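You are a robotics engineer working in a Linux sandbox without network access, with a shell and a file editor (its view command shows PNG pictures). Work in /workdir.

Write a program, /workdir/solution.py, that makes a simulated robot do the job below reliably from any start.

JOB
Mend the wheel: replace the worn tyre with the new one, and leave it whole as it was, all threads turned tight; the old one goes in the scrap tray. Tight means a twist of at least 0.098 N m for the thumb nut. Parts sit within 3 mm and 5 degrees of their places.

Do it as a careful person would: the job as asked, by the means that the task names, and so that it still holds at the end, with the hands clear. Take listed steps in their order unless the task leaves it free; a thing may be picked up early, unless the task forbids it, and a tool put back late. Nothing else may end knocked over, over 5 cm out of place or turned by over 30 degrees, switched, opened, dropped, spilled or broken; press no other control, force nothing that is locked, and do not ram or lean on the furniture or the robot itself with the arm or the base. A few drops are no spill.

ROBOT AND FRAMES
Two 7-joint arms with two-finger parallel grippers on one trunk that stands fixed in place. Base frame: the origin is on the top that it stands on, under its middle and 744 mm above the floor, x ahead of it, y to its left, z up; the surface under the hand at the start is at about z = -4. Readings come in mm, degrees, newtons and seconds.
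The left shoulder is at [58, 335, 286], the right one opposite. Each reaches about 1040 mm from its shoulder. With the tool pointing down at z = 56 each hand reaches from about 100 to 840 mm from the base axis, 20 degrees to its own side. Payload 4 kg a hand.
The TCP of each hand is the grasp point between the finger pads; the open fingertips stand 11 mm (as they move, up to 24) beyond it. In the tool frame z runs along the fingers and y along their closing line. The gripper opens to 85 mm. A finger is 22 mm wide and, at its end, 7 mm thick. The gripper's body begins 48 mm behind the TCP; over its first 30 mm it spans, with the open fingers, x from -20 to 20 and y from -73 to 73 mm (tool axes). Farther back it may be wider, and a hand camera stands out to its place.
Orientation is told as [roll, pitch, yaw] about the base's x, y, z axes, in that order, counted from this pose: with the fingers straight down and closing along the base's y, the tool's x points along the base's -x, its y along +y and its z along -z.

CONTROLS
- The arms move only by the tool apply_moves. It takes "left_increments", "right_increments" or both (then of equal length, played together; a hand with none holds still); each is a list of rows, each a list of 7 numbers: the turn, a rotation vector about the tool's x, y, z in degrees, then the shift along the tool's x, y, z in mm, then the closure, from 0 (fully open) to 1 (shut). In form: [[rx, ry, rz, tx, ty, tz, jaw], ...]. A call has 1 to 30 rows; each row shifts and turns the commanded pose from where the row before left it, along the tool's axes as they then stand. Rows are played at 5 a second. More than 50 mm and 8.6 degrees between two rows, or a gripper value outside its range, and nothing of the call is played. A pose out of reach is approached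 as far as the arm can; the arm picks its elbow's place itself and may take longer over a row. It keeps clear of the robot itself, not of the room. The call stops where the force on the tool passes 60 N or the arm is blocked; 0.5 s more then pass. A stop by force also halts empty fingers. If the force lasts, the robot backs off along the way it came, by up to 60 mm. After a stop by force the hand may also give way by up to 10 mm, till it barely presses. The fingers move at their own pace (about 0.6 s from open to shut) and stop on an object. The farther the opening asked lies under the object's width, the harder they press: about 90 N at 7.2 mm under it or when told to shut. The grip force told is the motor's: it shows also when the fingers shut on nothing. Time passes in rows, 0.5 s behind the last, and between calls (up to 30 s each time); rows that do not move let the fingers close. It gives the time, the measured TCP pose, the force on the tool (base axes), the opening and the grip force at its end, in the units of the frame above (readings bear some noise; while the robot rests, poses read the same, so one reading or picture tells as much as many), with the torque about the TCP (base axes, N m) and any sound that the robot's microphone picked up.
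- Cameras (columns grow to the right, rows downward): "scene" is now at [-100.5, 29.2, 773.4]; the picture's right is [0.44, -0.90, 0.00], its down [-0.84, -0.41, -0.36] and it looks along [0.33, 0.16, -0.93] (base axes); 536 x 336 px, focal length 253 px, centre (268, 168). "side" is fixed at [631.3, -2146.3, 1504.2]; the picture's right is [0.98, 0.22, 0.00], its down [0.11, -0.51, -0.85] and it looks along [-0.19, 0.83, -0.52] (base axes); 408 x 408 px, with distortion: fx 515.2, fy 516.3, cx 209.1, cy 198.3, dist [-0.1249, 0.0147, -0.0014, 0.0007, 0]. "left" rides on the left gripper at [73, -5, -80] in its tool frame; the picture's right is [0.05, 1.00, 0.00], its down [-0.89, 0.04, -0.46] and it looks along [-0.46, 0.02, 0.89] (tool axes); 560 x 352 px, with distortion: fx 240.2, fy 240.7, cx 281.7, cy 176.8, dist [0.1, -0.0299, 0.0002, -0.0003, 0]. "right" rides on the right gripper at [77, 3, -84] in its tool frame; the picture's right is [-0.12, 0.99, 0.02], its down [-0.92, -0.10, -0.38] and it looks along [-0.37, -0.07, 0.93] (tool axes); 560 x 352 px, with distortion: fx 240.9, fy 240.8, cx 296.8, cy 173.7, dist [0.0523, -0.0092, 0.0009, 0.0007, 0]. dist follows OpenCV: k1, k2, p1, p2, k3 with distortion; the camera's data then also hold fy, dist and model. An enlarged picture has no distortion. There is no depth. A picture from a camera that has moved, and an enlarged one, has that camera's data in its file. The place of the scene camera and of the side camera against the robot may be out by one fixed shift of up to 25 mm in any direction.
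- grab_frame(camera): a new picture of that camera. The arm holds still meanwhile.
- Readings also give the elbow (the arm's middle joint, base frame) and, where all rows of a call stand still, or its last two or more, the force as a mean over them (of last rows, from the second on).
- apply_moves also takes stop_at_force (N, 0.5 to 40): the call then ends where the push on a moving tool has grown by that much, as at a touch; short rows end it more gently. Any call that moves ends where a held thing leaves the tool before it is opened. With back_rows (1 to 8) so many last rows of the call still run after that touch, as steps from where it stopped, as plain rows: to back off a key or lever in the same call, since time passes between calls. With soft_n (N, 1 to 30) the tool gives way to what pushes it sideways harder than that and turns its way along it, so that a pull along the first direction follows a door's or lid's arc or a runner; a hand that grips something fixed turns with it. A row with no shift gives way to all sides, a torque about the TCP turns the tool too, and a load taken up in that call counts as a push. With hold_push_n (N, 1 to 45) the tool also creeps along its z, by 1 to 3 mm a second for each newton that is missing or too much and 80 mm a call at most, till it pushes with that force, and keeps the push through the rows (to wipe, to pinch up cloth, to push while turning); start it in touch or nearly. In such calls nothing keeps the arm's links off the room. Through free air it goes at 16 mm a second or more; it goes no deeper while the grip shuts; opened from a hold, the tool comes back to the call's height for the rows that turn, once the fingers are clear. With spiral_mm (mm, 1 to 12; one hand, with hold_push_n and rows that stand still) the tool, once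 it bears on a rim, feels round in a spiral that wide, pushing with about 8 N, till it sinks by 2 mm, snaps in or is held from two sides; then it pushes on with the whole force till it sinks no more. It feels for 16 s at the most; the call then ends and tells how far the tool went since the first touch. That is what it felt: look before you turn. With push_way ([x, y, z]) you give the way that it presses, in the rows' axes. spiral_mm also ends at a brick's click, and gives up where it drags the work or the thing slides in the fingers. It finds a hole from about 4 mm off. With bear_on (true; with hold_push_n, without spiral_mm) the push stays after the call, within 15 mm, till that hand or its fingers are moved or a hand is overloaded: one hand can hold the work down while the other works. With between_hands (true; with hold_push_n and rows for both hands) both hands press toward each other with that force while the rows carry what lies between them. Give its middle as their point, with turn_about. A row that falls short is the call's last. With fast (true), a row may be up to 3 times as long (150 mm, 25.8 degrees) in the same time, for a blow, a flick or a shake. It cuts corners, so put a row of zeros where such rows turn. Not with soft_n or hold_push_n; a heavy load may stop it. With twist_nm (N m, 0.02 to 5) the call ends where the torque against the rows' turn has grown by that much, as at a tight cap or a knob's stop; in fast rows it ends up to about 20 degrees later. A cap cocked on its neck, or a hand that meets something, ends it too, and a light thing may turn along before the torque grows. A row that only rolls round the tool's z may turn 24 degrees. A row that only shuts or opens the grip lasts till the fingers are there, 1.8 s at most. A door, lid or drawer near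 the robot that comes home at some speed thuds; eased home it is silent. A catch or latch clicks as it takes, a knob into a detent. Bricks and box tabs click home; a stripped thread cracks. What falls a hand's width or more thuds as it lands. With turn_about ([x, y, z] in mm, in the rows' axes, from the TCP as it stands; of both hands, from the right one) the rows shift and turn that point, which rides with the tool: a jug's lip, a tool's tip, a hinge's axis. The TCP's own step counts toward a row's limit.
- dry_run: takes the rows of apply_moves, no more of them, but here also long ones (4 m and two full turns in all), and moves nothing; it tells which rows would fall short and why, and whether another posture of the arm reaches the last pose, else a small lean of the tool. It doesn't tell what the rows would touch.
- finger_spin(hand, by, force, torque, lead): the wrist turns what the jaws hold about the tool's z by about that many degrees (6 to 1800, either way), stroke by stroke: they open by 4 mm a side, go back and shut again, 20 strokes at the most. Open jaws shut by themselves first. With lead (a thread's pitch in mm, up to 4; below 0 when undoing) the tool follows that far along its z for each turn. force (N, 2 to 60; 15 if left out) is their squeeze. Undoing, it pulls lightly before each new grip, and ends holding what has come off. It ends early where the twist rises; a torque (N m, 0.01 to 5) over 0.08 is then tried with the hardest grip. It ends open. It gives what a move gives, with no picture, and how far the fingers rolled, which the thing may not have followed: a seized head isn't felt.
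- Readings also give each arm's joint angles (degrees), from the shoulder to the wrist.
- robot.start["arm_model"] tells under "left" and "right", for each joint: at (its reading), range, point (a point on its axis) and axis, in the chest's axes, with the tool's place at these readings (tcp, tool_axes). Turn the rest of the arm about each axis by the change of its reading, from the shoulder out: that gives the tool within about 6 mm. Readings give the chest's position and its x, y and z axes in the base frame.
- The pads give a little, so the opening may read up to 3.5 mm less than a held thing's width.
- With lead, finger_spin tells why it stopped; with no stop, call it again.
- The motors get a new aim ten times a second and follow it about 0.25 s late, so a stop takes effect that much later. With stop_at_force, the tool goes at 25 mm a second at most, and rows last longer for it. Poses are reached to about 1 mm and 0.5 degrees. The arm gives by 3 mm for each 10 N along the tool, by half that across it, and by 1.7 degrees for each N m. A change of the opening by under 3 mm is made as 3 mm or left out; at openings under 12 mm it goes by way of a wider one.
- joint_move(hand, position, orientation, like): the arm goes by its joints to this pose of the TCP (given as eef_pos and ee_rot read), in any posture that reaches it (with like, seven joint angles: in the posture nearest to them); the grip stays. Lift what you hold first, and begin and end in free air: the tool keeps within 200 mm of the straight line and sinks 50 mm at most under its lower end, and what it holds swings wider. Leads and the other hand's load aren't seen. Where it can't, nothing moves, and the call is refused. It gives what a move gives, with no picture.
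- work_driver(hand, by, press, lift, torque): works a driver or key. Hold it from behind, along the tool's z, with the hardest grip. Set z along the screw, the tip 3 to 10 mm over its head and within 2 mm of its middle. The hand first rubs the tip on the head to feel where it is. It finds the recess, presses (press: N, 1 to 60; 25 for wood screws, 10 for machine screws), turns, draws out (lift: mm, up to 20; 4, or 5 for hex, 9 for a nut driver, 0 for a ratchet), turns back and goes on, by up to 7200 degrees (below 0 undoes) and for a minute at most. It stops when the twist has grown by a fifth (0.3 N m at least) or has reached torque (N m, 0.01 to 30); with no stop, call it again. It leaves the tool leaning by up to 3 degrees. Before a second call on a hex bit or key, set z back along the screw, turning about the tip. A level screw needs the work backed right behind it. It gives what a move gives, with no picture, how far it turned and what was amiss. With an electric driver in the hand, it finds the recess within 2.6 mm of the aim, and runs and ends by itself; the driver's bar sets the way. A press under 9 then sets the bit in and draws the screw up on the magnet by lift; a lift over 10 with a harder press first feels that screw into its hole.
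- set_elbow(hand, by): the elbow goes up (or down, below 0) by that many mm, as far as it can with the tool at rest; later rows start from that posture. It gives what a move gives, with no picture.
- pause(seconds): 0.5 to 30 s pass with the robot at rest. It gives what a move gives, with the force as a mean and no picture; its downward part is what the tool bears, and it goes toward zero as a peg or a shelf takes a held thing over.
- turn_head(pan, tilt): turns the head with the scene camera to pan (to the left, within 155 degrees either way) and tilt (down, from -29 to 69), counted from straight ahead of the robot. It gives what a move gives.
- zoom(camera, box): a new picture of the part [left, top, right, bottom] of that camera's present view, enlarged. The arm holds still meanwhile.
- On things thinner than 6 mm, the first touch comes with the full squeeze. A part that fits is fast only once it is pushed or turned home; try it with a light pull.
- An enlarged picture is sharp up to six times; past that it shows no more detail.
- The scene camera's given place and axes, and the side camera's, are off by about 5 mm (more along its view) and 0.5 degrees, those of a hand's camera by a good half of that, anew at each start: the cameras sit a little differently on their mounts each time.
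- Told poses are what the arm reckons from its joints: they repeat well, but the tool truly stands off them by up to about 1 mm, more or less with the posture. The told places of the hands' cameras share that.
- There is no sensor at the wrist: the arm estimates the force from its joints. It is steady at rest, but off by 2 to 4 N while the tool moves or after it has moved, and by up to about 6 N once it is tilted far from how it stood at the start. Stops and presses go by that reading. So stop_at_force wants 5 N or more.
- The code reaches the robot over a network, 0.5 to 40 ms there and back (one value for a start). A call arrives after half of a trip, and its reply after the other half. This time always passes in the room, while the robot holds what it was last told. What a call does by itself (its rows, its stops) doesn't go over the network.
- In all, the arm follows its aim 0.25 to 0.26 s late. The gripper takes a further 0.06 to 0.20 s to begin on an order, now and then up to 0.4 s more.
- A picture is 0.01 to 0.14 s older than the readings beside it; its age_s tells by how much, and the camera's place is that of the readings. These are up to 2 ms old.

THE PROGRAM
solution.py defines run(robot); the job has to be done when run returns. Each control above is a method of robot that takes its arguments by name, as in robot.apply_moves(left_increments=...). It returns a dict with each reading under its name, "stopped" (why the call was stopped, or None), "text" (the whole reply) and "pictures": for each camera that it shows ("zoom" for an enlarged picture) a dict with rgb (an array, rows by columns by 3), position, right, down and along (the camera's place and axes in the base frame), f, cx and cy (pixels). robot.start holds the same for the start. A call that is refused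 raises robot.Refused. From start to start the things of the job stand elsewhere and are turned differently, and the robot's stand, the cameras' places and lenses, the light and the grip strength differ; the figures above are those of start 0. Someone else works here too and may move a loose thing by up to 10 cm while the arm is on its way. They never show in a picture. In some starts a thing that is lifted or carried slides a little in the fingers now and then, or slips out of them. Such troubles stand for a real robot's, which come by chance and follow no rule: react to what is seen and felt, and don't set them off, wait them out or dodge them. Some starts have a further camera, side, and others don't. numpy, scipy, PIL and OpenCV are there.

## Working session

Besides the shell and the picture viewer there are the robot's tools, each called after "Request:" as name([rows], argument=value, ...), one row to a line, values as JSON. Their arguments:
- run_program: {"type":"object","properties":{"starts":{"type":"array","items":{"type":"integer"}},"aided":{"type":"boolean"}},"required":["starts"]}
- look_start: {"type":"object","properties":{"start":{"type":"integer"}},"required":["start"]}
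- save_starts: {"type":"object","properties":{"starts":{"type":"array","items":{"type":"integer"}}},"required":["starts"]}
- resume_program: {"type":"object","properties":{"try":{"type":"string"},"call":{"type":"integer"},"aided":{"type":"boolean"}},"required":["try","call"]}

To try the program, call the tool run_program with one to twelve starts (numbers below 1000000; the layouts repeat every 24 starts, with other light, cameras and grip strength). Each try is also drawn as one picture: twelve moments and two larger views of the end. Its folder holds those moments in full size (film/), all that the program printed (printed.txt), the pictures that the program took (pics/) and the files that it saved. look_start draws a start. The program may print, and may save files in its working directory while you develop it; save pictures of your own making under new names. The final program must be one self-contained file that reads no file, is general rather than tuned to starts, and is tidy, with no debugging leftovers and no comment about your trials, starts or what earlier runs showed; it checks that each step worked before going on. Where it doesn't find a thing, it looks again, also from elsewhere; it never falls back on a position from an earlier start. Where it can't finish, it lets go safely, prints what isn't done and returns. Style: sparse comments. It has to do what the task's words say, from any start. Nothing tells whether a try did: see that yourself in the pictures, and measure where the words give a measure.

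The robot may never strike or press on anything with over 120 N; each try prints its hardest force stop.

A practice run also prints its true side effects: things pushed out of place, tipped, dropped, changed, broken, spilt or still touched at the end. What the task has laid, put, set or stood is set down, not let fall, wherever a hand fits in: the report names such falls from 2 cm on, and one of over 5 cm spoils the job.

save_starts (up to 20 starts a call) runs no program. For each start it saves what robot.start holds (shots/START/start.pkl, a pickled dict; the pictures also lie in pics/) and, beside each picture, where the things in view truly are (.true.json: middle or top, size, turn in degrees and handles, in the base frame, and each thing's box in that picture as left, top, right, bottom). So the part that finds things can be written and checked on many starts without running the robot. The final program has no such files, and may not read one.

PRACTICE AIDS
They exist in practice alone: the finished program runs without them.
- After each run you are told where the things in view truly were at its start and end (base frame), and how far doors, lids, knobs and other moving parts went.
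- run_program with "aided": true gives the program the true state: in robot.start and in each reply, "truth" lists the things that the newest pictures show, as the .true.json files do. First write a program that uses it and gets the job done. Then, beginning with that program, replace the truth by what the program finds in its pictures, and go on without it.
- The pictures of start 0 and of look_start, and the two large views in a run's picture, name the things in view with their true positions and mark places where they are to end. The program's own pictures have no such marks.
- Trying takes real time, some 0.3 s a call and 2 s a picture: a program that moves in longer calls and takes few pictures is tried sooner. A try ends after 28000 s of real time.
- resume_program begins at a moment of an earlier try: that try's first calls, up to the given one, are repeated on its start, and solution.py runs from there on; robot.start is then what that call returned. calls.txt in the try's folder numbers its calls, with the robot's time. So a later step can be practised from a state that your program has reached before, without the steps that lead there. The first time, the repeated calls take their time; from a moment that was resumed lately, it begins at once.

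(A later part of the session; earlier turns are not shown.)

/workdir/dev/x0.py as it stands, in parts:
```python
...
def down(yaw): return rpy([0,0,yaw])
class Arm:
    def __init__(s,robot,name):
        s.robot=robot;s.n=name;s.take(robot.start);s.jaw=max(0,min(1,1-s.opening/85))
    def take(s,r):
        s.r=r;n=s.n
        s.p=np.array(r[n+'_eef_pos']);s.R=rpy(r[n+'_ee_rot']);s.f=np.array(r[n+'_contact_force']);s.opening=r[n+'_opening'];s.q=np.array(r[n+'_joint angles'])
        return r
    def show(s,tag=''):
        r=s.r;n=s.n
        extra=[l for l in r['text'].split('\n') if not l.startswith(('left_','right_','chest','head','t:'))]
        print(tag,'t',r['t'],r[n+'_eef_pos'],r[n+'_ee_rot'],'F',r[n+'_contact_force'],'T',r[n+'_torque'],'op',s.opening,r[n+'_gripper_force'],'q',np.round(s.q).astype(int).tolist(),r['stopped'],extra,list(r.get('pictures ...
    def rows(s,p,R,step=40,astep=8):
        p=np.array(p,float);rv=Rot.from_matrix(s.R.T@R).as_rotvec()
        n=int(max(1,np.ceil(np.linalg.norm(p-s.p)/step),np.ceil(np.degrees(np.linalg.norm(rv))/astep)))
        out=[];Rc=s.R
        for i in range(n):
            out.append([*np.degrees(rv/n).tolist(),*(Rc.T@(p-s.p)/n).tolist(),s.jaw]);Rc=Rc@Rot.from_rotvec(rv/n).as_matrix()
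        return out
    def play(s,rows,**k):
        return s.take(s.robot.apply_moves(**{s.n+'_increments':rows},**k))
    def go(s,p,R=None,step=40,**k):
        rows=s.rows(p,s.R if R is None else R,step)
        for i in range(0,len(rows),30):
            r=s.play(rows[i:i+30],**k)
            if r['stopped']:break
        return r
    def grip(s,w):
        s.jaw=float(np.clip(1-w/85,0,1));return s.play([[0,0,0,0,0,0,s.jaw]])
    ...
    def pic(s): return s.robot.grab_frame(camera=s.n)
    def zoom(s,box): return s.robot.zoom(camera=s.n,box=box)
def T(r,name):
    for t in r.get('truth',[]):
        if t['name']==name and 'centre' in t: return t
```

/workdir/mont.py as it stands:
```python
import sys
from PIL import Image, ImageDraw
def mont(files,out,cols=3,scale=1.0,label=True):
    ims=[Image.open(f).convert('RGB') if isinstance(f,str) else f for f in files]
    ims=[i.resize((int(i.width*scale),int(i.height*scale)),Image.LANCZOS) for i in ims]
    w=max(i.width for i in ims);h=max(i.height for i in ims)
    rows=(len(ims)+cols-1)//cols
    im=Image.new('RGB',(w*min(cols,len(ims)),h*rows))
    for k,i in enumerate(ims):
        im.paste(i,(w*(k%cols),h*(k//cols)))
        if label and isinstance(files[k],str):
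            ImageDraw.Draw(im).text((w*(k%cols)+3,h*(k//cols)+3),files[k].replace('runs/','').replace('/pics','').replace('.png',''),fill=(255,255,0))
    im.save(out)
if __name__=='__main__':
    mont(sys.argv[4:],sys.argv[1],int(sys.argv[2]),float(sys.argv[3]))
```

```bash
cd /workdir; grep -v "^\[{'name" runs/004_start2/printed.txt | cut -c1-600 | sed 's/right joints allow a turn about the tool.s z of//' | head -24; ls runs/004_start2/pics/*.png; python3 mont.py m.png 3 1 $(ls runs/004_start2/pics/*.png | grep -v /000_)
```

```text
 t 0.0 [373.7, -39.6, 298.2] [0.0, 0.0, 0.0] F [0.0, 0.0, 0.0] T [0.0, 0.0, 0.0] op 85.1 0.0 q [38, 17, -7, 88, 2, 75, 135] None [] ['scene', 'right', 'left', 'side']
every row is in reach ['stopped', 'text', 'every row is in reach', 'truth', 'pictures'] 0.09679937362670898
right hand would fall short: row 11, 12 (row 11: the arm would meet the robot's body; short by 26.0 mm and 6.0 degrees; no clear posture reaches the last pose from here) ['stopped', 'text', 'right hand would fall short', 'truth', 'pictures'] 0.2823004722595215
left hand would fall short: row 13, 14 (row 13: the arm would meet the robot's body; short by 18.0 mm and 0.0 degrees; another posture of the arm reaches the last pose) ['stopped', 'text', 'left hand would fall short', 'truth', 'pictures'] 0.5435292720794678
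 t 1.3 [280.1, -0.3, 300.6] [0.0, -0.1, 0.1] F [-0.4, -1.1, 2.1] T [0.15, -0.02, -0.09] op 85.1 0.2 q [47, 13, -12, 93, 3, 74, 121] None [": [310.0, -60.0]"] []
1.2268776893615723
 t 4.2 [154.8, 135.9, 199.3] [0.1, -0.1, 90.0] F [-0.3, -0.2, 1.7] T [0.05, 0.09, -0.12] op 85.1 0.0 q [55, 33, -37, 89, 21, 65, 173] None [": [360.0, -40.0]"] []
2.7461249828338623
 t 4.9 [155.4, 134.8, 199.9] [0.2, -0.1, 89.8] F [-0.7, -1.8, 0.6] T [0.13, 0.02, -0.08] op 85.1 0.1 q [54, 33, -38, 89, 22, 65, 173] None [": [360.0, -40.0]"] []
3.145913600921631
taken ['stopped', 'text', 'taken', 'truth', 'pictures'] 3.610372304916382
 t 5.9 [154.8, 134.3, 149.8] [0.0, 0.4, 89.8] F [-0.8, -0.5, 1.1] T [0.19, -0.01, -0.01] op 85.1 0.2 q [52, 40, -44, 93, 30, 60, 165] None [": [360.0, -40.0]"] []
4.912675142288208
0.2 t 6.8 [154.8, 134.3, 149.8] [0.0, 0.4, 90.3] F [-2.6, -1.8, 2.0] T [0.37, -0.31, -0.07] op 68.4 0.0 q [52, 40, -44, 93, 30, 60, 166] None [": [360.0, -40.0]"] []
0.4 t 7.9 [155.1, 134.5, 149.9] [0.0, 0.4, 90.3] F [-1.8, -2.6, 0.5] T [0.49, -0.22, -0.05] op 51.3 0.1 q [52, 40, -44, 93, 30, 60, 166] None [": [360.0, -40.0]"] []
0.6 t 8.8 [155.1, 134.5, 149.9] [0.0, 0.4, 90.3] F [-1.7, -2.3, 0.5] T [0.43, -0.2, -0.05] op 34.1 0.1 q [52, 40, -44, 93, 30, 60, 166] None [": [360.0, -40.0]"] []
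0.7 t 9.7 [155.1, 134.5, 149.8] [0.0, 0.4, 90.3] F [-1.8, -2.5, 0.6] T [0.48, -0.22, -0.03] op 25.3 0.2 q [52, 40, -44, 93, 30, 60, 166] None [": [360.0, -40.0]"] []
0.8 t 10.7 [155.1, 134.5, 149.8] [0.0, 0.4, 90.3] F [-1.7, -2.4, 0.5] T [0.46, -0.21, -0.05] op 17.2 0.0 q [52, 40, -44, 93, 30, 60, 166] None [": [360.0, -40.0]"] []
0.9 t 11.6 [155.1, 134.5, 149.7] [0.0, 0.4, 90.3] F [-1.8, -2.5, 0.5] T [0.47, -0.22, -0.05] op 8.4 0.2 q [52, 40, -44, 93, 30, 60, 166] None [": [360.0, -40.0]"] []
1.0 t 12.5 [155.1, 134.5, 149.7] [0.0, 0.4, 90.3] F [-1.8, -2.4, 0.6] T [0.47, -0.23, -0.04] op 0.0 62.6 q [52, 40, -44, 93, 30, 60, 166] None [": [360.0, -40.0]"] []
0.8 t 13.4 [155.2, 134.4, 149.6] [0.0, 0.4, 90.3] F [-1.9, -2.4, 0.7] T [0.46, -0.23, -0.04] op 16.7 0.1 q [52, 40, -44, 93, 30, 60, 166] None [": [360.0, -40.0]"] []
0.6 t 14.3 [155.2, 134.4, 149.6] [0.0, 0.4, 90.3] F [-1.7, -2.6, 0.6] T [0.49, -0.21, -0.04] op 34.1 0.0 q [52, 40, -44, 93, 30, 60, 166] None [": [360.0, -40.0]"] []
0.4 t 15.4 [155.3, 134.7, 150.6] [0.0, 0.4, 90.3] F [0.2, -1.6, 1.6] T [0.31, -0.01, -0.04] op 50.8 0.1 q [52, 40, -44, 93, 30, 61, 166] None [": [360.0, -40.0]"] []
0 t 16.5 [155.3, 134.6, 150.5] [0.0, 0.4, 90.3] F [0.2, -1.8, 1.6] T [0.35, 0.0, -0.05] op 84.7 0.1 q [52, 40, -44, 93, 30, 61, 166] None [": [360.0, -40.0]"] []
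runs/004_start2/pics/000_left.png
runs/004_start2/pics/000_right.png
runs/004_start2/pics/000_scene.png
runs/004_start2/pics/000_side.png
runs/004_start2/pics/007_right.png
runs/004_start2/pics/010_right.png
runs/004_start2/pics/011_zoom.png
runs/004_start2/pics/015_right.png
runs/004_start2/pics/021_right.png
runs/004_start2/pics/024_right.png
runs/004_start2/pics/030_right.png
runs/004_start2/pics/031_zoom.png
runs/004_start2/pics/034_right.png
```

View /workdir/m.png

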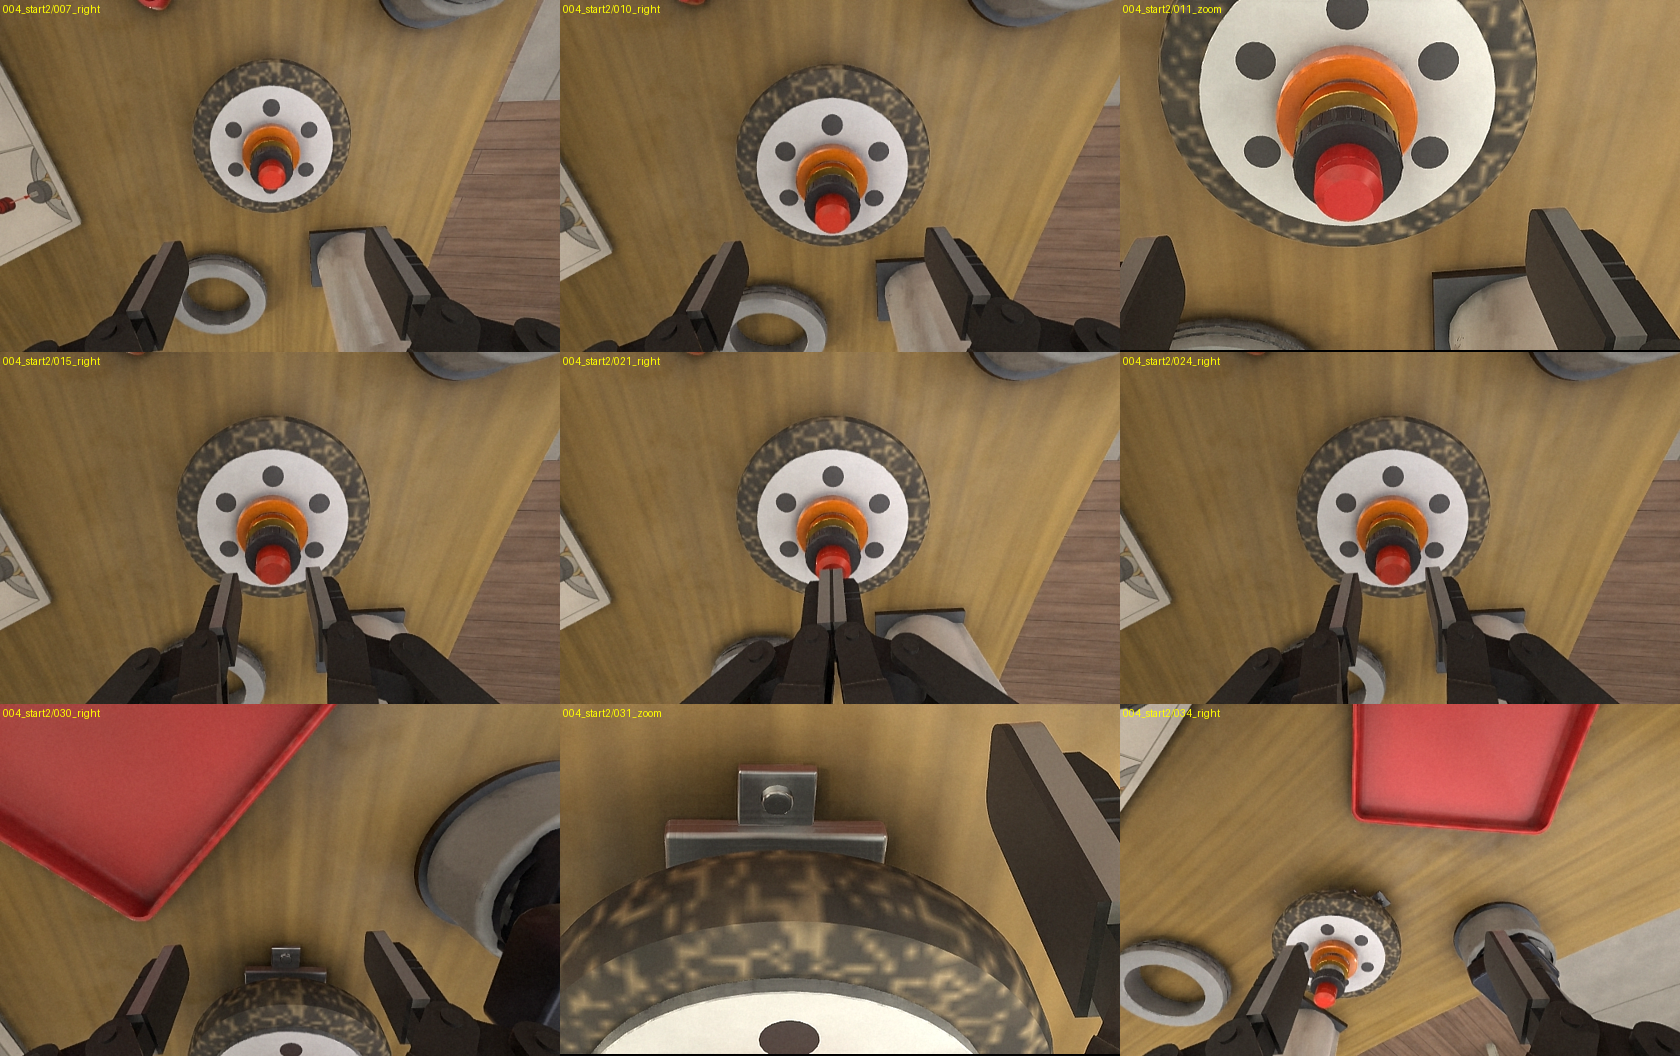

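```bash
cd /workdir; cat >> dev/x0.py <<'E'
_log=open('log.txt','w')
import builtins
def print(*a):
    builtins.print(*a,file=_log,flush=True)
def tip(w): return 24.3-(57.15-np.sqrt(57.15**2-(w/2-5)**2))
E
cat > dev/e2.py <<'E'
def run(robot):
    a=Arm(robot,'right');a.show()
    x,y=155,135;Y=-30
    a.go([280,0,300]);a.go([x,y,170],down(Y));a.go([x,y,170],down(Y));a.show();a.pic()
    a.grip(34);a.go([x,y,106+tip(20)],down(Y));a.go([x,y,106+tip(20)],down(Y));a.show('at cap')
    a.grip(15);a.show('grip');a.zoom([180,150,380,276])
    for i in range(6):
        a.go(a.p+[0,0,2],down(Y));a.show('pull')
    a.go([x,y,165],down(Y));a.show('up');a.zoom([180,140,380,266])
    a.go([290,40,165],down(Y));a.go([290,40,35],down(Y));a.show()
    a.go([290,40,15],down(Y),step=2,stop_at_force=6);a.show('set')
    a.grip(34);a.show('open');a.go([290,40,60],down(Y));a.zoom([180,140,380,266]);a.go([290,40,165],down(Y))
    a.go([x,y,165],down(Y));a.grip(46);a.go([x,y,140],down(Y));a.zoom([180,140,380,266])
    a.go([x,y,93+tip(34)],down(Y));a.go([x,y,93+tip(34)],down(Y));a.show('at nut')
    for i in range(4):
        a.take(robot.finger_spin(hand='right',by=-360,lead=-1.5,torque=0.5));a.show('spin');r=a.zoom([180,140,380,266]);print(T(r,'thumb nut'))
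E
cat dev/x0.py dev/e2.py > solution.py
cat > lg.sh <<'E'
#!/bin/bash
d=$(ls -d runs/* | tail -1); sed -e "s/right joints allow a turn about the tool.s z of//; s/left joints allow a turn about the tool.s z of//" $d/log.txt | cut -c1-${1:-500}
E
chmod +x lg.sh
```

```text
(no output)
```

Request:
run_program(starts=[2], aided=true)

```text
start 2: the program ran to its end; ended at 193 s after 38 calls; force stops 0; side effects: the hand isn't clear of wheel nut; picture: runs/005_start2/film.png
truly, at the start (base frame, mm): new tyre middle [259.0, 380.0, 7.0], turned -27.0 degrees; outer rim middle [155.0, 135.0, 59.0], turned -96.0 degrees; reflector ring middle [155.0, 135.0, 64.0], turned -96.0 degrees; flanged bush middle [155.0, 135.0, 74.0], turned -96.0 degrees; thumb nut middle [155.0, 135.0, 96.0], turned -96.0 degrees; axle cap middle [155.0, 135.0, 110.0], turned -96.0 degrees; worn tyre middle [155.0, 135.0, 41.0], turned -96.0 degrees; scrap tray top [235.0, -122.0, -1.0], turned -139.0 degrees; wheel leaflet middle [506.0, 16.0, 130.0], turned -92.0 degrees; scrap tray middle [235.0, -122.0, 7.0], turned -139.0 degrees
truly, at the end (base frame, mm): new tyre middle [259.0, 380.0, 7.0], turned -27.0 degrees; outer rim middle [155.0, 135.0, 59.0], turned -96.0 degrees; reflector ring middle [155.0, 135.0, 64.0], turned -96.0 degrees; flanged bush middle [155.0, 135.0, 74.0], turned -96.0 degrees; axle spacer middle [155.0, 135.0, 86.0], turned -96.0 degrees; thumb nut middle [155.0, 135.0, 101.0], turned -96.0 degrees; axle cap middle [290.0, 41.0, 2.0], turned -96.0 degrees; worn tyre middle [155.0, 135.0, 41.0], turned -96.0 degrees; scrap tray top [235.0, -122.0, -1.0], turned -139.0 degrees; scrap tray middle [235.0, -122.0, 7.0], turned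 -139.0 degrees; wheel leaflet middle [506.0, 16.0, 130.0], turned -92.0 degrees
```

```bash
cd /workdir; ./lg.sh 700; d=$(ls -d runs/* | tail -1); python3 mont.py m.png 3 1 $(ls $d/pics/*.png | grep -v /000_); tail -12 $d/calls.txt | cut -c1-150
```

```text
 t 0.0 [373.7, -39.6, 298.2] [0.0, 0.0, 0.0] F [0.0, 0.0, 0.0] T [0.0, 0.0, 0.0] op 85.1 0.0 q [38, 17, -7, 88, 2, 75, 135] None [] ['scene', 'right', 'left', 'side']
 t 3.7 [154.9, 134.9, 171.0] [-0.1, -0.1, -29.7] F [-0.4, -0.4, -0.3] T [-0.09, 0.12, 0.13] op 85.1 0.1 q [73, 30, -8, 92, 5, 58, 68] None [": [280.0, -160.0]"] []
at cap t 6.5 [155.4, 135.1, 130.7] [0.2, -0.4, -29.7] F [-1.2, -1.2, 0.9] T [0.17, -0.14, -0.03] op 34.3 0.0 q [74, 34, -7, 96, 6, 51, 67] None [": [250.0, -160.0]"] []
grip t 8.1 [154.8, 134.9, 130.3] [0.0, -0.2, -29.8] F [-4.6, -3.1, 0.0] T [0.16, -0.2, 0.04] op 19.6 30.3 q [74, 34, -8, 96, 6, 51, 67] None [": [250.0, -160.0]"] []
pull t 8.8 [154.9, 134.8, 130.3] [0.1, 0.0, -30.2] F [-3.5, -1.5, -4.1] T [0.21, -0.14, -0.02] op 19.6 29.5 q [73, 34, -8, 96, 5, 51, 67] None [": [250.0, -160.0]"] []
pull t 9.5 [154.9, 134.9, 130.4] [-0.2, 0.1, -30.1] F [-2.9, 0.8, -9.9] T [0.18, -0.21, -0.03] op 19.6 30.2 q [73, 34, -8, 96, 5, 51, 67] None [": [250.0, -160.0]"] []
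pull t 10.2 [154.9, 134.8, 130.4] [-0.3, 0.0, -30.1] F [-2.3, 2.1, -14.5] T [0.15, -0.18, -0.05] op 19.6 30.2 q [73, 34, -8, 95, 5, 52, 67] None [": [250.0, -160.0]"] []
pull t 10.9 [154.9, 134.7, 130.5] [0.1, 0.1, -29.6] F [-2.3, 2.3, -19.4] T [0.22, -0.04, -0.06] op 19.6 29.7 q [73, 34, -8, 96, 5, 51, 67] None [": [250.0, -160.0]"] []
pull t 11.6 [154.8, 134.8, 130.6] [0.2, -0.1, -30.0] F [-1.8, 3.9, -24.6] T [0.22, 0.02, -0.08] op 19.6 30.2 q [73, 34, -8, 96, 6, 51, 67] None [": [250.0, -160.0]"] []
pull t 12.3 [154.8, 134.8, 130.6] [0.0, -0.1, -30.0] F [-1.6, 4.8, -27.5] T [0.44, -0.2, -0.11] op 19.6 30.2 q [73, 34, -8, 96, 6, 51, 67] None [": [260.0, -160.0]"] []
up t 13.8 [155.4, 134.9, 176.1] [0.2, -0.1, -30.0] F [-2.7, -0.6, 2.0] T [0.1, -0.34, -0.1] op 19.6 29.9 q [73, 30, -8, 92, 5, 58, 67] None [": [280.0, -160.0]", 'heard: pop'] []
 t 17.4 [289.5, 39.9, 35.4] [-0.2, 0.2, -30.0] F [-0.6, -0.8, -0.1] T [-0.02, 0.04, -0.07] op 19.6 30.1 q [55, 40, -5, 108, 5, 33, 87] None [": [330.0, -140.0]"] []
set t 19.8 [289.7, 40.1, 22.8] [-0.3, 0.2, -30.0] F [-0.7, -0.5, 1.8] T [0.12, 0.07, 0.02] op 19.6 30.2 q [55, 41, -5, 108, 6, 31, 87] stopped in row 10 (right hand): the force on the tool changed by as much as was asked; the commanded pose now lies on the row's line, as far along as the tool got [": [330.0, -140.0]", "stopped in row 10 (right hand): the force on the tool changed by as much as was asked; the commanded pose now lies on the row's line, as far along as the tool got"] []
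open t 20.7 [289.7, 40.1, 22.7] [-0.3, 0.2, -30.0] F [-0.5, -0.4, 1.3] T [0.13, 0.08, 0.02] op 34.3 0.1 q [55, 41, -5, 108, 6, 31, 87] None [": [330.0, -140.0]"] []
at nut t 28.9 [155.2, 134.8, 116.1] [-0.1, -0.2, -30.1] F [-2.8, 0.6, 0.7] T [0.04, -0.34, -0.11] op 46.4 0.1 q [74, 35, -7, 96, 6, 49, 66] None [": [240.0, -160.0]"] []
spin t 69.9 [154.9, 134.9, 117.7] [-0.7, 0.3, -30.0] F [-1.3, -1.3, -0.2] T [0.09, -0.09, 0.01] op 46.9 0.1 q [61, 38, -27, 95, 20, 52, 54] None ['fingers rolled: -360.0', 'strokes: 4'] []
{'name': 'thumb nut', 'centre': [155.0, 135.0, 98.0], 'size': [34.0, 34.0, 11.0], 'yaw': -97.0, 'tilt': 0, 'foot_top_z': [92.0, 103.0]}
spin t 111.3 [154.9, 135.2, 118.8] [-0.7, 0.0, -30.0] F [-0.1, -3.3, 2.1] T [0.32, 0.16, -0.02] op 47.3 0.0 q [59, 39, -31, 95, 23, 54, 52] None ['fingers rolled: -360.0', 'strokes: 4'] []
{'name': 'thumb nut', 'centre': [155.0, 135.0, 99.0], 'size': [34.0, 34.0, 11.0], 'yaw': -97.0, 'tilt': 0, 'foot_top_z': [93.0, 104.0]}
spin t 151.5 [154.6, 135.2, 120.5] [-0.9, -0.6, -29.6] F [-0.5, -0.7, -1.5] T [0.03, 0.05, -0.18] op 47.3 0.0 q [58, 39, -32, 94, 25, 55, 51] None ['fingers rolled: -360.0', 'strokes: 4'] []
{'name': 'thumb nut', 'centre': [155.0, 135.0, 100.0], 'size': [34.0, 34.0, 11.0], 'yaw': -96.0, 'tilt': 0, 'foot_top_z': [95.0, 106.0]}
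spin t 193.2 [154.4, 135.1, 122.5] [-0.5, -0.9, -29.1] F [-0.2, -0.4, 0.9] T [0.07, 0.01, -0.07] op 46.9 0.1 q [58, 39, -33, 95, 26, 55, 50] None ['fingers rolled: -360.0', 'strokes: 4'] []
{'name': 'thumb nut', 'centre': [155.0, 135.0, 101.0], 'size': [34.0, 34.0, 11.0], 'yaw': -96.0, 'tilt': 0, 'foot_top_z': [96.0, 107.0]}
27 27.5 s apply_moves
28 27.5 s zoom
29 28.2 s apply_moves
30 28.9 s apply_moves
31 69.9 s finger_spin
32 69.9 s zoom
33 111.3 s finger_spin
34 111.3 s zoom
35 151.5 s finger_spin
36 151.5 s zoom
37 193.2 s finger_spin
38 193.2 s zoom
```

View /workdir/m.png

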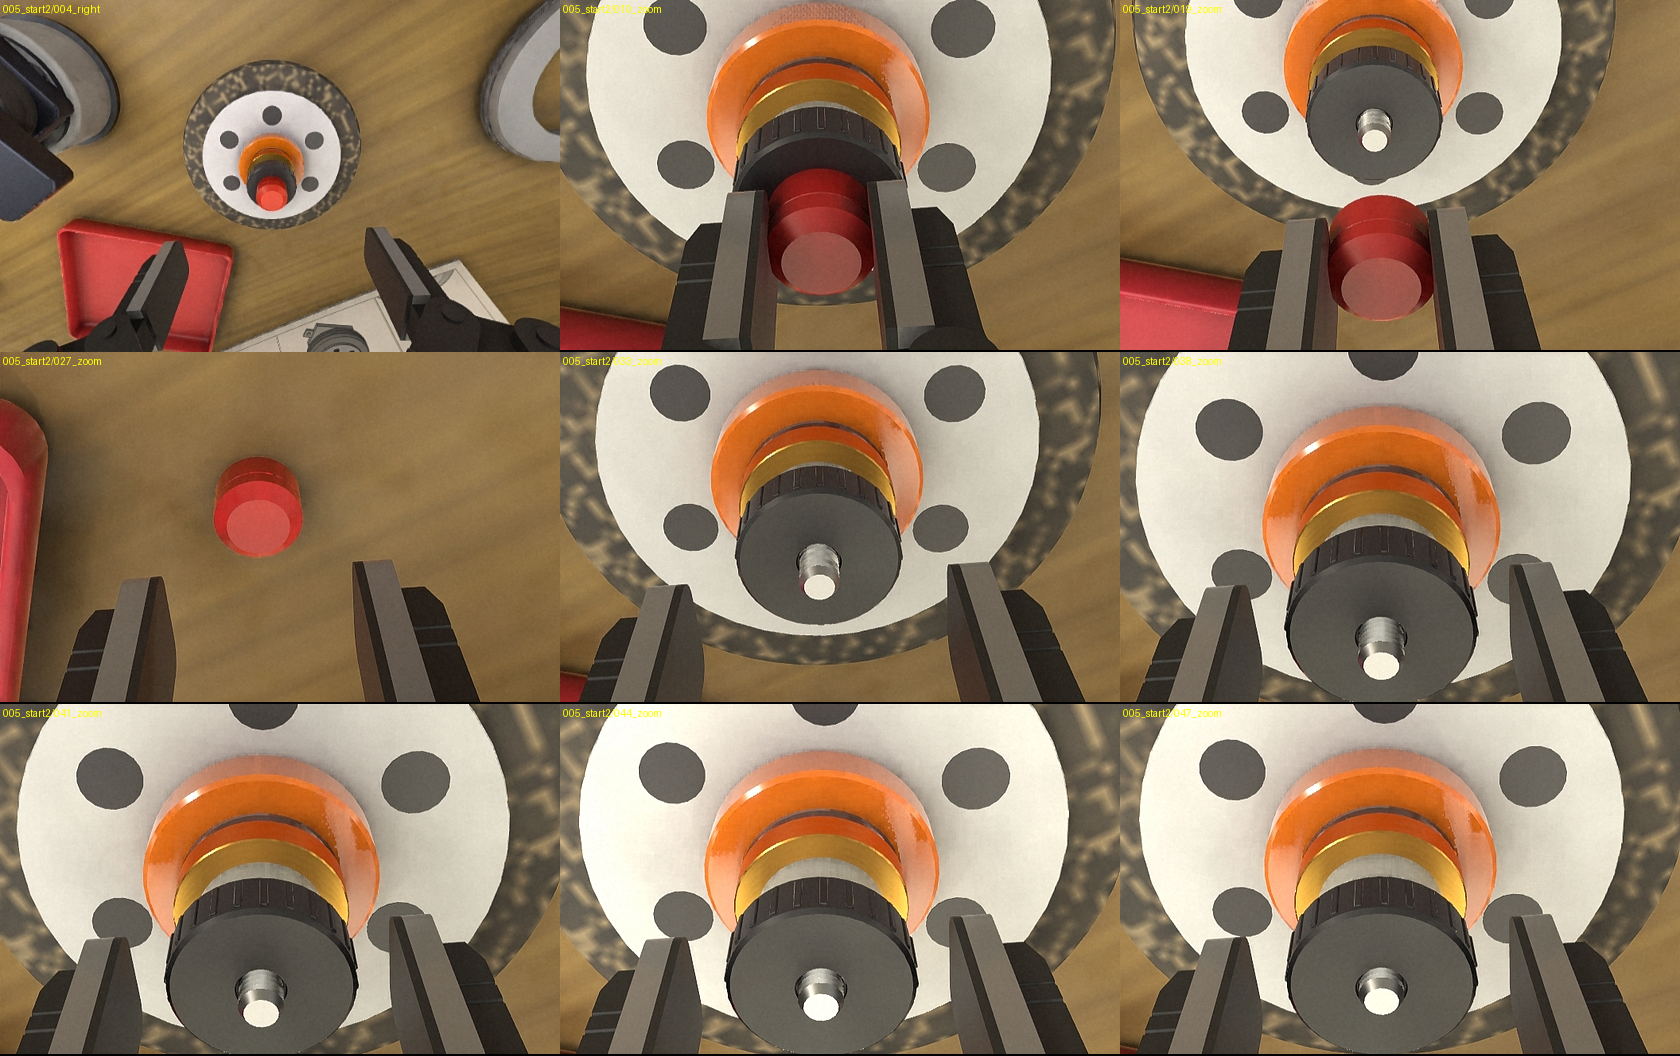

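```bash
cd /workdir; cat > dev/e3.py <<'E'
def run(robot):
    a=Arm(robot,'right');a.show()
    x,y=155,135;Y=-30
    t=time.time()
    for i in range(14):
        r=a.take(robot.finger_spin(hand='right',by=-360,lead=-1.25));a.show('spin');print(time.time()-t);r=a.zoom([180,170,380,296]);print(T(r,'thumb nut'))
        if a.opening<38:break
E
cat dev/x0.py dev/e3.py > solution.py
```

```text
(no output)
```

Request:
resume_program(try="005_start2", call=38, aided=true)

```text
start 2: the program ran to its end; ended at 300 s after 6 calls; force stops 0; side effects: wheel nut is still touched; picture: runs/006_start2/film.png
truly, at the start (base frame, mm): new tyre middle [259.0, 380.0, 7.0], turned -27.0 degrees; outer rim middle [155.0, 135.0, 59.0], turned -96.0 degrees; reflector ring middle [155.0, 135.0, 64.0], turned -96.0 degrees; flanged bush middle [155.0, 135.0, 74.0], turned -96.0 degrees; thumb nut middle [155.0, 135.0, 96.0], turned -96.0 degrees; axle cap middle [155.0, 135.0, 110.0], turned -96.0 degrees; worn tyre middle [155.0, 135.0, 41.0], turned -96.0 degrees; scrap tray top [235.0, -122.0, -1.0], turned -139.0 degrees; wheel leaflet middle [506.0, 16.0, 130.0], turned -92.0 degrees; scrap tray middle [235.0, -122.0, 7.0], turned -139.0 degrees
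truly, at the end (base frame, mm): new tyre middle [259.0, 380.0, 7.0], turned -27.0 degrees; outer rim middle [155.0, 135.0, 59.0], turned -96.0 degrees; reflector ring middle [155.0, 135.0, 64.0], turned -96.0 degrees; flanged bush middle [155.0, 135.0, 74.0], turned -96.0 degrees; axle spacer middle [155.0, 135.0, 86.0], turned -96.0 degrees; thumb nut middle [154.0, 135.0, 110.0], turned -136.0 degrees; axle cap middle [290.0, 41.0, 2.0], turned -96.0 degrees; worn tyre middle [155.0, 135.0, 41.0], turned -96.0 degrees; scrap tray top [235.0, -122.0, -1.0], turned -139.0 degrees; scrap tray middle [235.0, -122.0, 7.0], turned -139.0 degrees; wheel leaflet middle [506.0, 16.0, 130.0], turned -92.0 degrees
```

```bash
cd /workdir; ./lg.sh 700; d=$(ls -d runs/* | tail -1); echo $d; tail -2 $d/calls.txt | cut -c1-150
```

```text
 t 193.2 [154.4, 135.2, 122.0] [-0.5, -0.9, -29.1] F [-0.2, -0.3, 1.1] T [0.04, 0.03, -0.07] op 46.9 0.1 q [58, 39, -33, 95, 26, 55, 50] None ['2.80 times; it has an f, cx and cy of its own'] ['zoom']
spin t 234.5 [154.0, 135.2, 124.4] [0.0, -0.9, -28.9] F [-2.9, -1.8, 3.0] T [0.35, -0.37, -0.2] op 46.9 0.2 q [58, 39, -34, 95, 26, 55, 50] None ['fingers rolled: -360.0', 'strokes: 4'] []
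41.06148362159729
{'name': 'thumb nut', 'centre': [155.0, 135.0, 103.0], 'size': [34.0, 34.0, 11.0], 'yaw': -96.0, 'tilt': 0, 'foot_top_z': [97.0, 108.0]}
spin t 275.6 [154.5, 134.8, 126.0] [0.1, -0.6, -28.5] F [-0.1, -2.0, 1.4] T [0.33, -0.04, -0.15] op 46.9 0.1 q [57, 39, -34, 95, 26, 54, 50] None ['fingers rolled: -360.0', 'strokes: 4'] []
76.51366806030273
{'name': 'thumb nut', 'centre': [155.0, 135.0, 104.0], 'size': [34.0, 34.0, 11.0], 'yaw': -96.0, 'tilt': 0, 'foot_top_z': [98.0, 109.0]}
spin t 300.4 [154.3, 134.2, 131.8] [-0.1, -0.4, 111.7] F [-1.5, 0.7, 0.9] T [-0.06, -0.07, -0.06] op 31.2 77.8 q [42, 53, -68, 95, 52, 69, 170] it has come off its thread and is still held ['fingers rolled: -320.0', 'strokes: 3', 'stopped: it has come off its thread and is still held'] []
99.64051961898804
{'name': 'thumb nut', 'centre': [154.0, 135.0, 110.0], 'size': [34.0, 34.0, 11.0], 'yaw': -136.0, 'tilt': 5, 'foot_top_z': [103.0, 118.0]}
runs/006_start2
43 300.4 s finger_spin
44 300.4 s zoom
```

```bash
cd /workdir; python3 - <<'E'
s=open('dev/x0.py').read()
s=s.replace("s.jaw=max(0,min(1,1-s.opening/85))","s.jaw=max(0,min(1,1-s.opening/85));s.cp=s.p;s.cR=s.R")
s=s.replace("""        p=np.array(p,float);rv=Rot.from_matrix(s.R.T@R).as_rotvec()
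        n=int(max(1,np.ceil(np.linalg.norm(p-s.p)/step),np.ceil(np.degrees(np.linalg.norm(rv))/astep)))
        out=[];Rc=s.R""","""        p=np.array(p,float);rv=Rot.from_matrix(s.cR.T@R).as_rotvec()
        n=int(max(1,np.ceil(np.linalg.norm(p-s.cp)/step),np.ceil(np.degrees(np.linalg.norm(rv))/astep)))
        out=[];Rc=s.cR""").replace("(Rc.T@(p-s.p)/n)","(Rc.T@(p-s.cp)/n)")
s=s.replace("""        return s.take(s.robot.apply_moves(**{s.n+'_increments':rows},**k))""","""        r=s.take(s.robot.apply_moves(**{s.n+'_increments':rows},**k))
        for w in rows:
            s.cp=s.cp+s.cR@np.array(w[3:6]);s.cR=s.cR@Rot.from_rotvec(w[:3],degrees=True).as_matrix()
        if r['stopped'] or 'out of reach' in r['text'] or 'hold_push_n' in k: s.cp=s.p;s.cR=s.R
        return r""").replace("s.R if R is None","s.cR if R is None").replace("r['stopped'],extra,","extra,")
open('dev/x0.py','w').write(s)
E
cat > dev/e4.py <<'E'
def run(robot):
    a=Arm(robot,'right');a.show();a.jaw=1-26/85
    x,y=155,135;Y=-30;B=[160,150,400,301]
    a.zoom(B)
    a.go([a.p[0],a.p[1],160]);a.show();a.go([x,y,160],down(Y));a.show();r=a.zoom(B);print(T(r,'thumb nut'))
    def put(px,py,w,h=24):
        a.go([px,py,165],down(Y));a.go([px,py,h+2],down(Y));a.show()
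        a.go([px,py,h-15],down(Y),step=2,stop_at_force=6);a.show('set')
        a.grip(w+14);a.go([px,py,60],down(Y));a.show();a.zoom([170,110,390,248]);a.go([px,py,165],down(Y));a.go([x,y,165],down(Y))
    put(290,110,34)
    for name,w,z,px,py in [('axle spacer',26,83.5,290,180),('flanged bush',36,75.5,290,250),('reflector ring',52,60,360,100),('outer rim',30,60,390,-300)]:
        a.grip(w+14);a.go([x,y,145],down(Y));a.zoom([160,120,400,271])
        a.go([x,y,z+tip(w)],down(Y));a.show(name)
        a.grip(w-4);a.show('grip')
        a.go([x,y,165],down(Y),step=10);a.show('up');r=a.zoom(B);print(T(r,name))
        put(px,py,w,24 if name!='outer rim' else 42)
    a.grip(85);a.pic();a.zoom([160,100,400,251])
E
cat dev/x0.py dev/e4.py > solution.py
```

```text
(no output)
```

Request:
resume_program(try="006_start2", call=44, aided=true)

```text
start 2: the program ran to its end; ended at 380 s after 75 calls; force stops 0; side effects: none; picture: runs/007_start2/film.png
truly, at the start (base frame, mm): new tyre middle [259.0, 380.0, 7.0], turned -27.0 degrees; outer rim middle [155.0, 135.0, 59.0], turned -96.0 degrees; reflector ring middle [155.0, 135.0, 64.0], turned -96.0 degrees; flanged bush middle [155.0, 135.0, 74.0], turned -96.0 degrees; thumb nut middle [155.0, 135.0, 96.0], turned -96.0 degrees; axle cap middle [155.0, 135.0, 110.0], turned -96.0 degrees; worn tyre middle [155.0, 135.0, 41.0], turned -96.0 degrees; scrap tray top [235.0, -122.0, -1.0], turned -139.0 degrees; wheel leaflet middle [506.0, 16.0, 130.0], turned -92.0 degrees; scrap tray middle [235.0, -122.0, 7.0], turned -139.0 degrees
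truly, at the end (base frame, mm): inner rim middle [155.0, 135.0, 32.0], turned -96.0 degrees; new tyre middle [259.0, 380.0, 7.0], turned -27.0 degrees; outer rim middle [259.0, 200.0, 23.0], turned 51.0 degrees; thumb nut middle [291.0, 111.0, 0.0], turned 83.0 degrees; axle cap middle [290.0, 41.0, 2.0], turned -96.0 degrees; worn tyre middle [154.0, 134.0, 41.0], turned -96.0 degrees; scrap tray top [235.0, -122.0, -1.0], turned -139.0 degrees; scrap tray middle [235.0, -122.0, 7.0], turned -139.0 degrees; wheel leaflet middle [506.0, 16.0, 130.0], turned -92.0 degrees
```

```bash
cd /workdir; ./lg.sh 170; d=$(ls -d runs/* | tail -1); python3 mont.py m.png 4 0.85 $(ls $d/pics/*.png | grep -v /000_); tail -1 $d/calls.txt | cut -c1-150
```

```text
 t 300.4 [154.3, 134.3, 131.7] [-0.1, -0.4, 111.7] F [-1.6, 0.5, 0.9] T [-0.07, -0.07, -0.06] op 31.2 78.0 q [42, 53, -68, 95, 52, 69, 170] ['2.82 times; it has an f, cx 
 t 301.6 [154.4, 134.5, 160.6] [-0.1, -0.4, 111.7] F [-3.1, 1.7, 0.4] T [-0.3, -0.43, -0.1] op 31.2 41.1 q [41, 51, -70, 93, 50, 73, 172] [": [360.0, -20.0]"] []
 t 305.7 [154.2, 135.9, 161.2] [-0.1, -0.2, -29.8] F [-3.3, -0.7, 0.7] T [0.03, -0.29, -0.1] op 31.2 41.3 q [56, 36, -35, 92, 23, 60, 52] [": [280.0, -160.0]"] []
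{'name': 'thumb nut', 'centre': [155.0, 136.0, 139.0], 'size': [34.0, 34.0, 11.0], 'yaw': 83.0, 'tilt': 1, 'foot_top_z': [133.0, 145.0]}
 t 308.5 [289.9, 110.7, 26.7] [-0.1, -0.2, -29.6] F [-3.2, -0.3, -0.3] T [-0.02, -0.26, 0.14] op 31.2 40.9 q [45, 50, -28, 95, 32, 44, 62] [": [310.0, -140.0]"] []
set t 310.1 [290.4, 110.9, 22.5] [-0.1, -0.2, -29.6] F [-1.2, -1.2, -0.1] T [0.09, -0.05, 0.04] op 31.2 41.2 q [45, 50, -28, 95, 32, 44, 62] [": [310.0, -140.0]", "stoppe
 t 312.0 [290.3, 109.5, 60.9] [0.2, 0.2, -30.1] F [-2.0, -0.5, -1.8] T [0.19, -0.19, -0.14] op 48.4 0.0 q [43, 46, -31, 94, 30, 48, 63] [": [310.0, -140.0]"] []
axle spacer t 316.8 [154.0, 134.1, 107.2] [0.1, 0.0, -30.2] F [0.0, -1.2, 0.4] T [0.29, 0.12, -0.03] op 40.5 0.1 q [57, 40, -33, 97, 27, 51, 48] [": [280.0, -160.0]"] []
grip t 317.9 [155.0, 134.8, 108.0] [0.1, 0.1, -30.2] F [-1.5, -0.7, -0.1] T [0.15, -0.12, -0.09] op 24.0 20.5 q [57, 40, -34, 96, 27, 52, 48] [": [280.0, -160.0]"] []
up t 320.1 [154.4, 135.0, 165.1] [0.1, 0.1, -30.1] F [-2.1, 0.7, 0.5] T [0.02, -0.18, 0.01] op 24.0 21.2 q [56, 36, -36, 92, 24, 60, 51] [": [280.0, -160.0]"] []
{'name': 'axle spacer', 'centre': [154.0, 135.0, 144.0], 'size': [26.0, 26.0, 8.0], 'yaw': -96.0, 'tilt': 0, 'foot_top_z': [140.0, 148.0]}
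 t 323.1 [290.1, 179.4, 25.6] [0.1, 0.1, -30.1] F [-2.0, 0.0, 0.5] T [-0.08, -0.21, 0.01] op 24.0 21.1 q [50, 56, -30, 81, 31, 52, 62] [": [300.0, -130.0]"] []
set t 324.8 [290.0, 179.3, 19.7] [0.1, 0.1, -30.1] F [-2.1, 0.1, 1.3] T [-0.01, -0.2, 0.0] op 24.0 21.1 q [50, 56, -29, 81, 31, 51, 62] [": [300.0, -130.0]", "stopped in 
 t 326.6 [289.8, 180.2, 60.5] [0.2, 0.1, -30.1] F [-2.4, -0.1, 1.3] T [0.13, -0.24, -0.09] op 40.5 0.1 q [49, 53, -31, 80, 30, 56, 63] [": [300.0, -130.0]"] []
flanged bush t 331.9 [154.5, 135.7, 98.1] [-0.1, 0.0, -30.2] F [-1.8, -0.1, 2.3] T [0.02, -0.13, -0.11] op 50.4 0.1 q [58, 41, -33, 97, 28, 51, 48] [": [280.0, -160.0]"] 
grip t 333.0 [154.4, 135.0, 99.1] [-0.1, 0.0, -30.1] F [-4.2, -0.1, 2.6] T [-0.03, -0.51, -0.09] op 33.2 21.3 q [58, 41, -33, 97, 28, 51, 48] [": [280.0, -160.0]"] []
up t 335.1 [155.1, 135.7, 165.6] [-0.1, 0.0, -30.2] F [-2.5, -1.9, -1.7] T [0.3, -0.33, -0.02] op 33.2 21.0 q [56, 36, -36, 92, 24, 60, 51] [": [280.0, -160.0]"] []
{'name': 'flanged bush', 'centre': [156.0, 136.0, 141.0], 'size': [36.0, 36.0, 16.0], 'yaw': -97.0, 'tilt': 0, 'foot_top_z': [133.0, 149.0]}
 t 337.6 [291.0, 252.9, 34.1] [0.0, 0.1, -30.2] F [-1.7, 0.6, 9.7] T [-0.07, -0.14, -0.11] op 34.1 0.8 q [56, 62, -30, 62, 30, 63, 64] [": [280.0, -120.0]"] []
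set t 338.3 [291.9, 254.8, 35.2] [0.1, 0.1, -30.3] F [-1.2, -1.7, 4.8] T [0.39, -0.17, -0.2] op 33.7 0.2 q [56, 62, -30, 62, 30, 63, 64] [": [280.0, -120.0]", "stopped in
 t 340.0 [289.0, 247.9, 58.1] [-0.2, 0.0, -29.7] F [-3.6, -1.7, 1.3] T [0.18, -0.45, -0.01] op 49.5 0.0 q [55, 60, -31, 63, 29, 65, 65] [": [280.0, -120.0]"] []
reflector ring t 345.5 [153.7, 132.8, 78.5] [-0.3, -0.1, -29.7] F [-0.4, 0.1, 0.9] T [0.07, -0.08, -0.12] op 65.6 0.0 q [58, 43, -32, 98, 29, 48, 47] [": [280.0, -160.0]"
grip t 346.6 [153.9, 132.7, 78.7] [-0.2, -0.1, -29.7] F [-0.8, 0.3, 0.3] T [0.04, -0.11, -0.13] op 47.5 0.0 q [58, 43, -32, 98, 29, 48, 47] [": [280.0, -160.0]"] []
up t 349.0 [154.1, 133.0, 164.2] [-0.2, -0.1, -29.7] F [-2.4, -1.3, -0.3] T [0.17, -0.2, -0.12] op 48.0 0.0 q [56, 36, -36, 93, 23, 60, 52] [": [280.0, -160.0]"] []
{'name': 'reflector ring', 'centre': [257.0, 196.0, 14.0], 'size': [52.0, 52.0, 12.0], 'yaw': 51.0, 'tilt': 148, 'foot_top_z': [-6.0, 34.0]}
 t 352.1 [358.7, 97.5, 23.5] [-0.3, -0.1, -29.7] F [-1.4, 0.3, 0.7] T [-0.05, -0.04, -0.12] op 47.5 0.1 q [38, 52, -29, 89, 32, 47, 70] [": [320.0, -130.0]"] []
set t 354.2 [359.3, 98.4, 16.0] [-0.2, 0.0, -29.7] F [-1.6, -0.5, 2.8] T [0.04, -0.07, -0.12] op 47.5 0.0 q [38, 53, -29, 89, 32, 46, 70] [": [320.0, -130.0]", "stopped i
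 t 356.2 [359.2, 98.9, 59.7] [0.0, -0.1, -30.2] F [-1.4, -0.8, -0.6] T [-0.02, -0.07, -0.06] op 65.6 0.1 q [37, 49, -31, 88, 30, 51, 71] [": [310.0, -130.0]"] []
outer rim t 362.1 [154.4, 135.9, 83.0] [-0.1, -0.1, -30.1] F [-0.9, 1.8, 2.3] T [-0.38, -0.15, -0.17] op 43.6 0.1 q [58, 42, -32, 97, 29, 49, 47] [": [280.0, -160.0]"] []
grip t 363.4 [154.5, 134.9, 83.1] [0.0, -0.1, -30.1] F [-1.8, 0.9, 0.7] T [-0.23, -0.25, -0.12] op 25.5 0.0 q [58, 42, -32, 98, 29, 49, 47] [": [280.0, -160.0]"] []
up t 365.7 [154.4, 135.5, 164.9] [0.0, -0.1, -30.1] F [-1.9, 0.5, 0.6] T [-0.15, -0.18, -0.09] op 25.5 0.0 q [56, 36, -36, 92, 24, 60, 51] [": [280.0, -160.0]"] []
{'name': 'outer rim', 'centre': [259.0, 200.0, 23.0], 'size': [113.0, 113.0, 31.0], 'yaw': 51.0, 'tilt': 148, 'foot_top_z': [-22.0, 69.0]}
 t 370.1 [388.5, -299.8, 43.7] [-0.1, 0.0, -30.1] F [-2.1, -0.6, 1.8] T [0.1, -0.15, 0.08] op 25.5 0.1 q [-11, 33, -22, 127, 30, 24, 114] [": [360.0, -100.0]"] []
set t 372.4 [388.8, -299.6, 26.1] [-0.1, -0.1, -30.1] F [-0.6, -0.1, 1.4] T [0.01, -0.03, -0.01] op 25.5 0.0 q [-9, 36, -19, 128, 33, 21, 112] [": [360.0, -100.0]"] []
 t 374.2 [388.0, -300.1, 60.1] [-0.1, -0.2, -30.1] F [-0.6, -1.4, -0.6] T [0.24, 0.1, -0.13] op 43.6 0.0 q [-14, 31, -25, 127, 29, 27, 116] [": [360.0, -100.0]"] []
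119 379.8 s zoom
```

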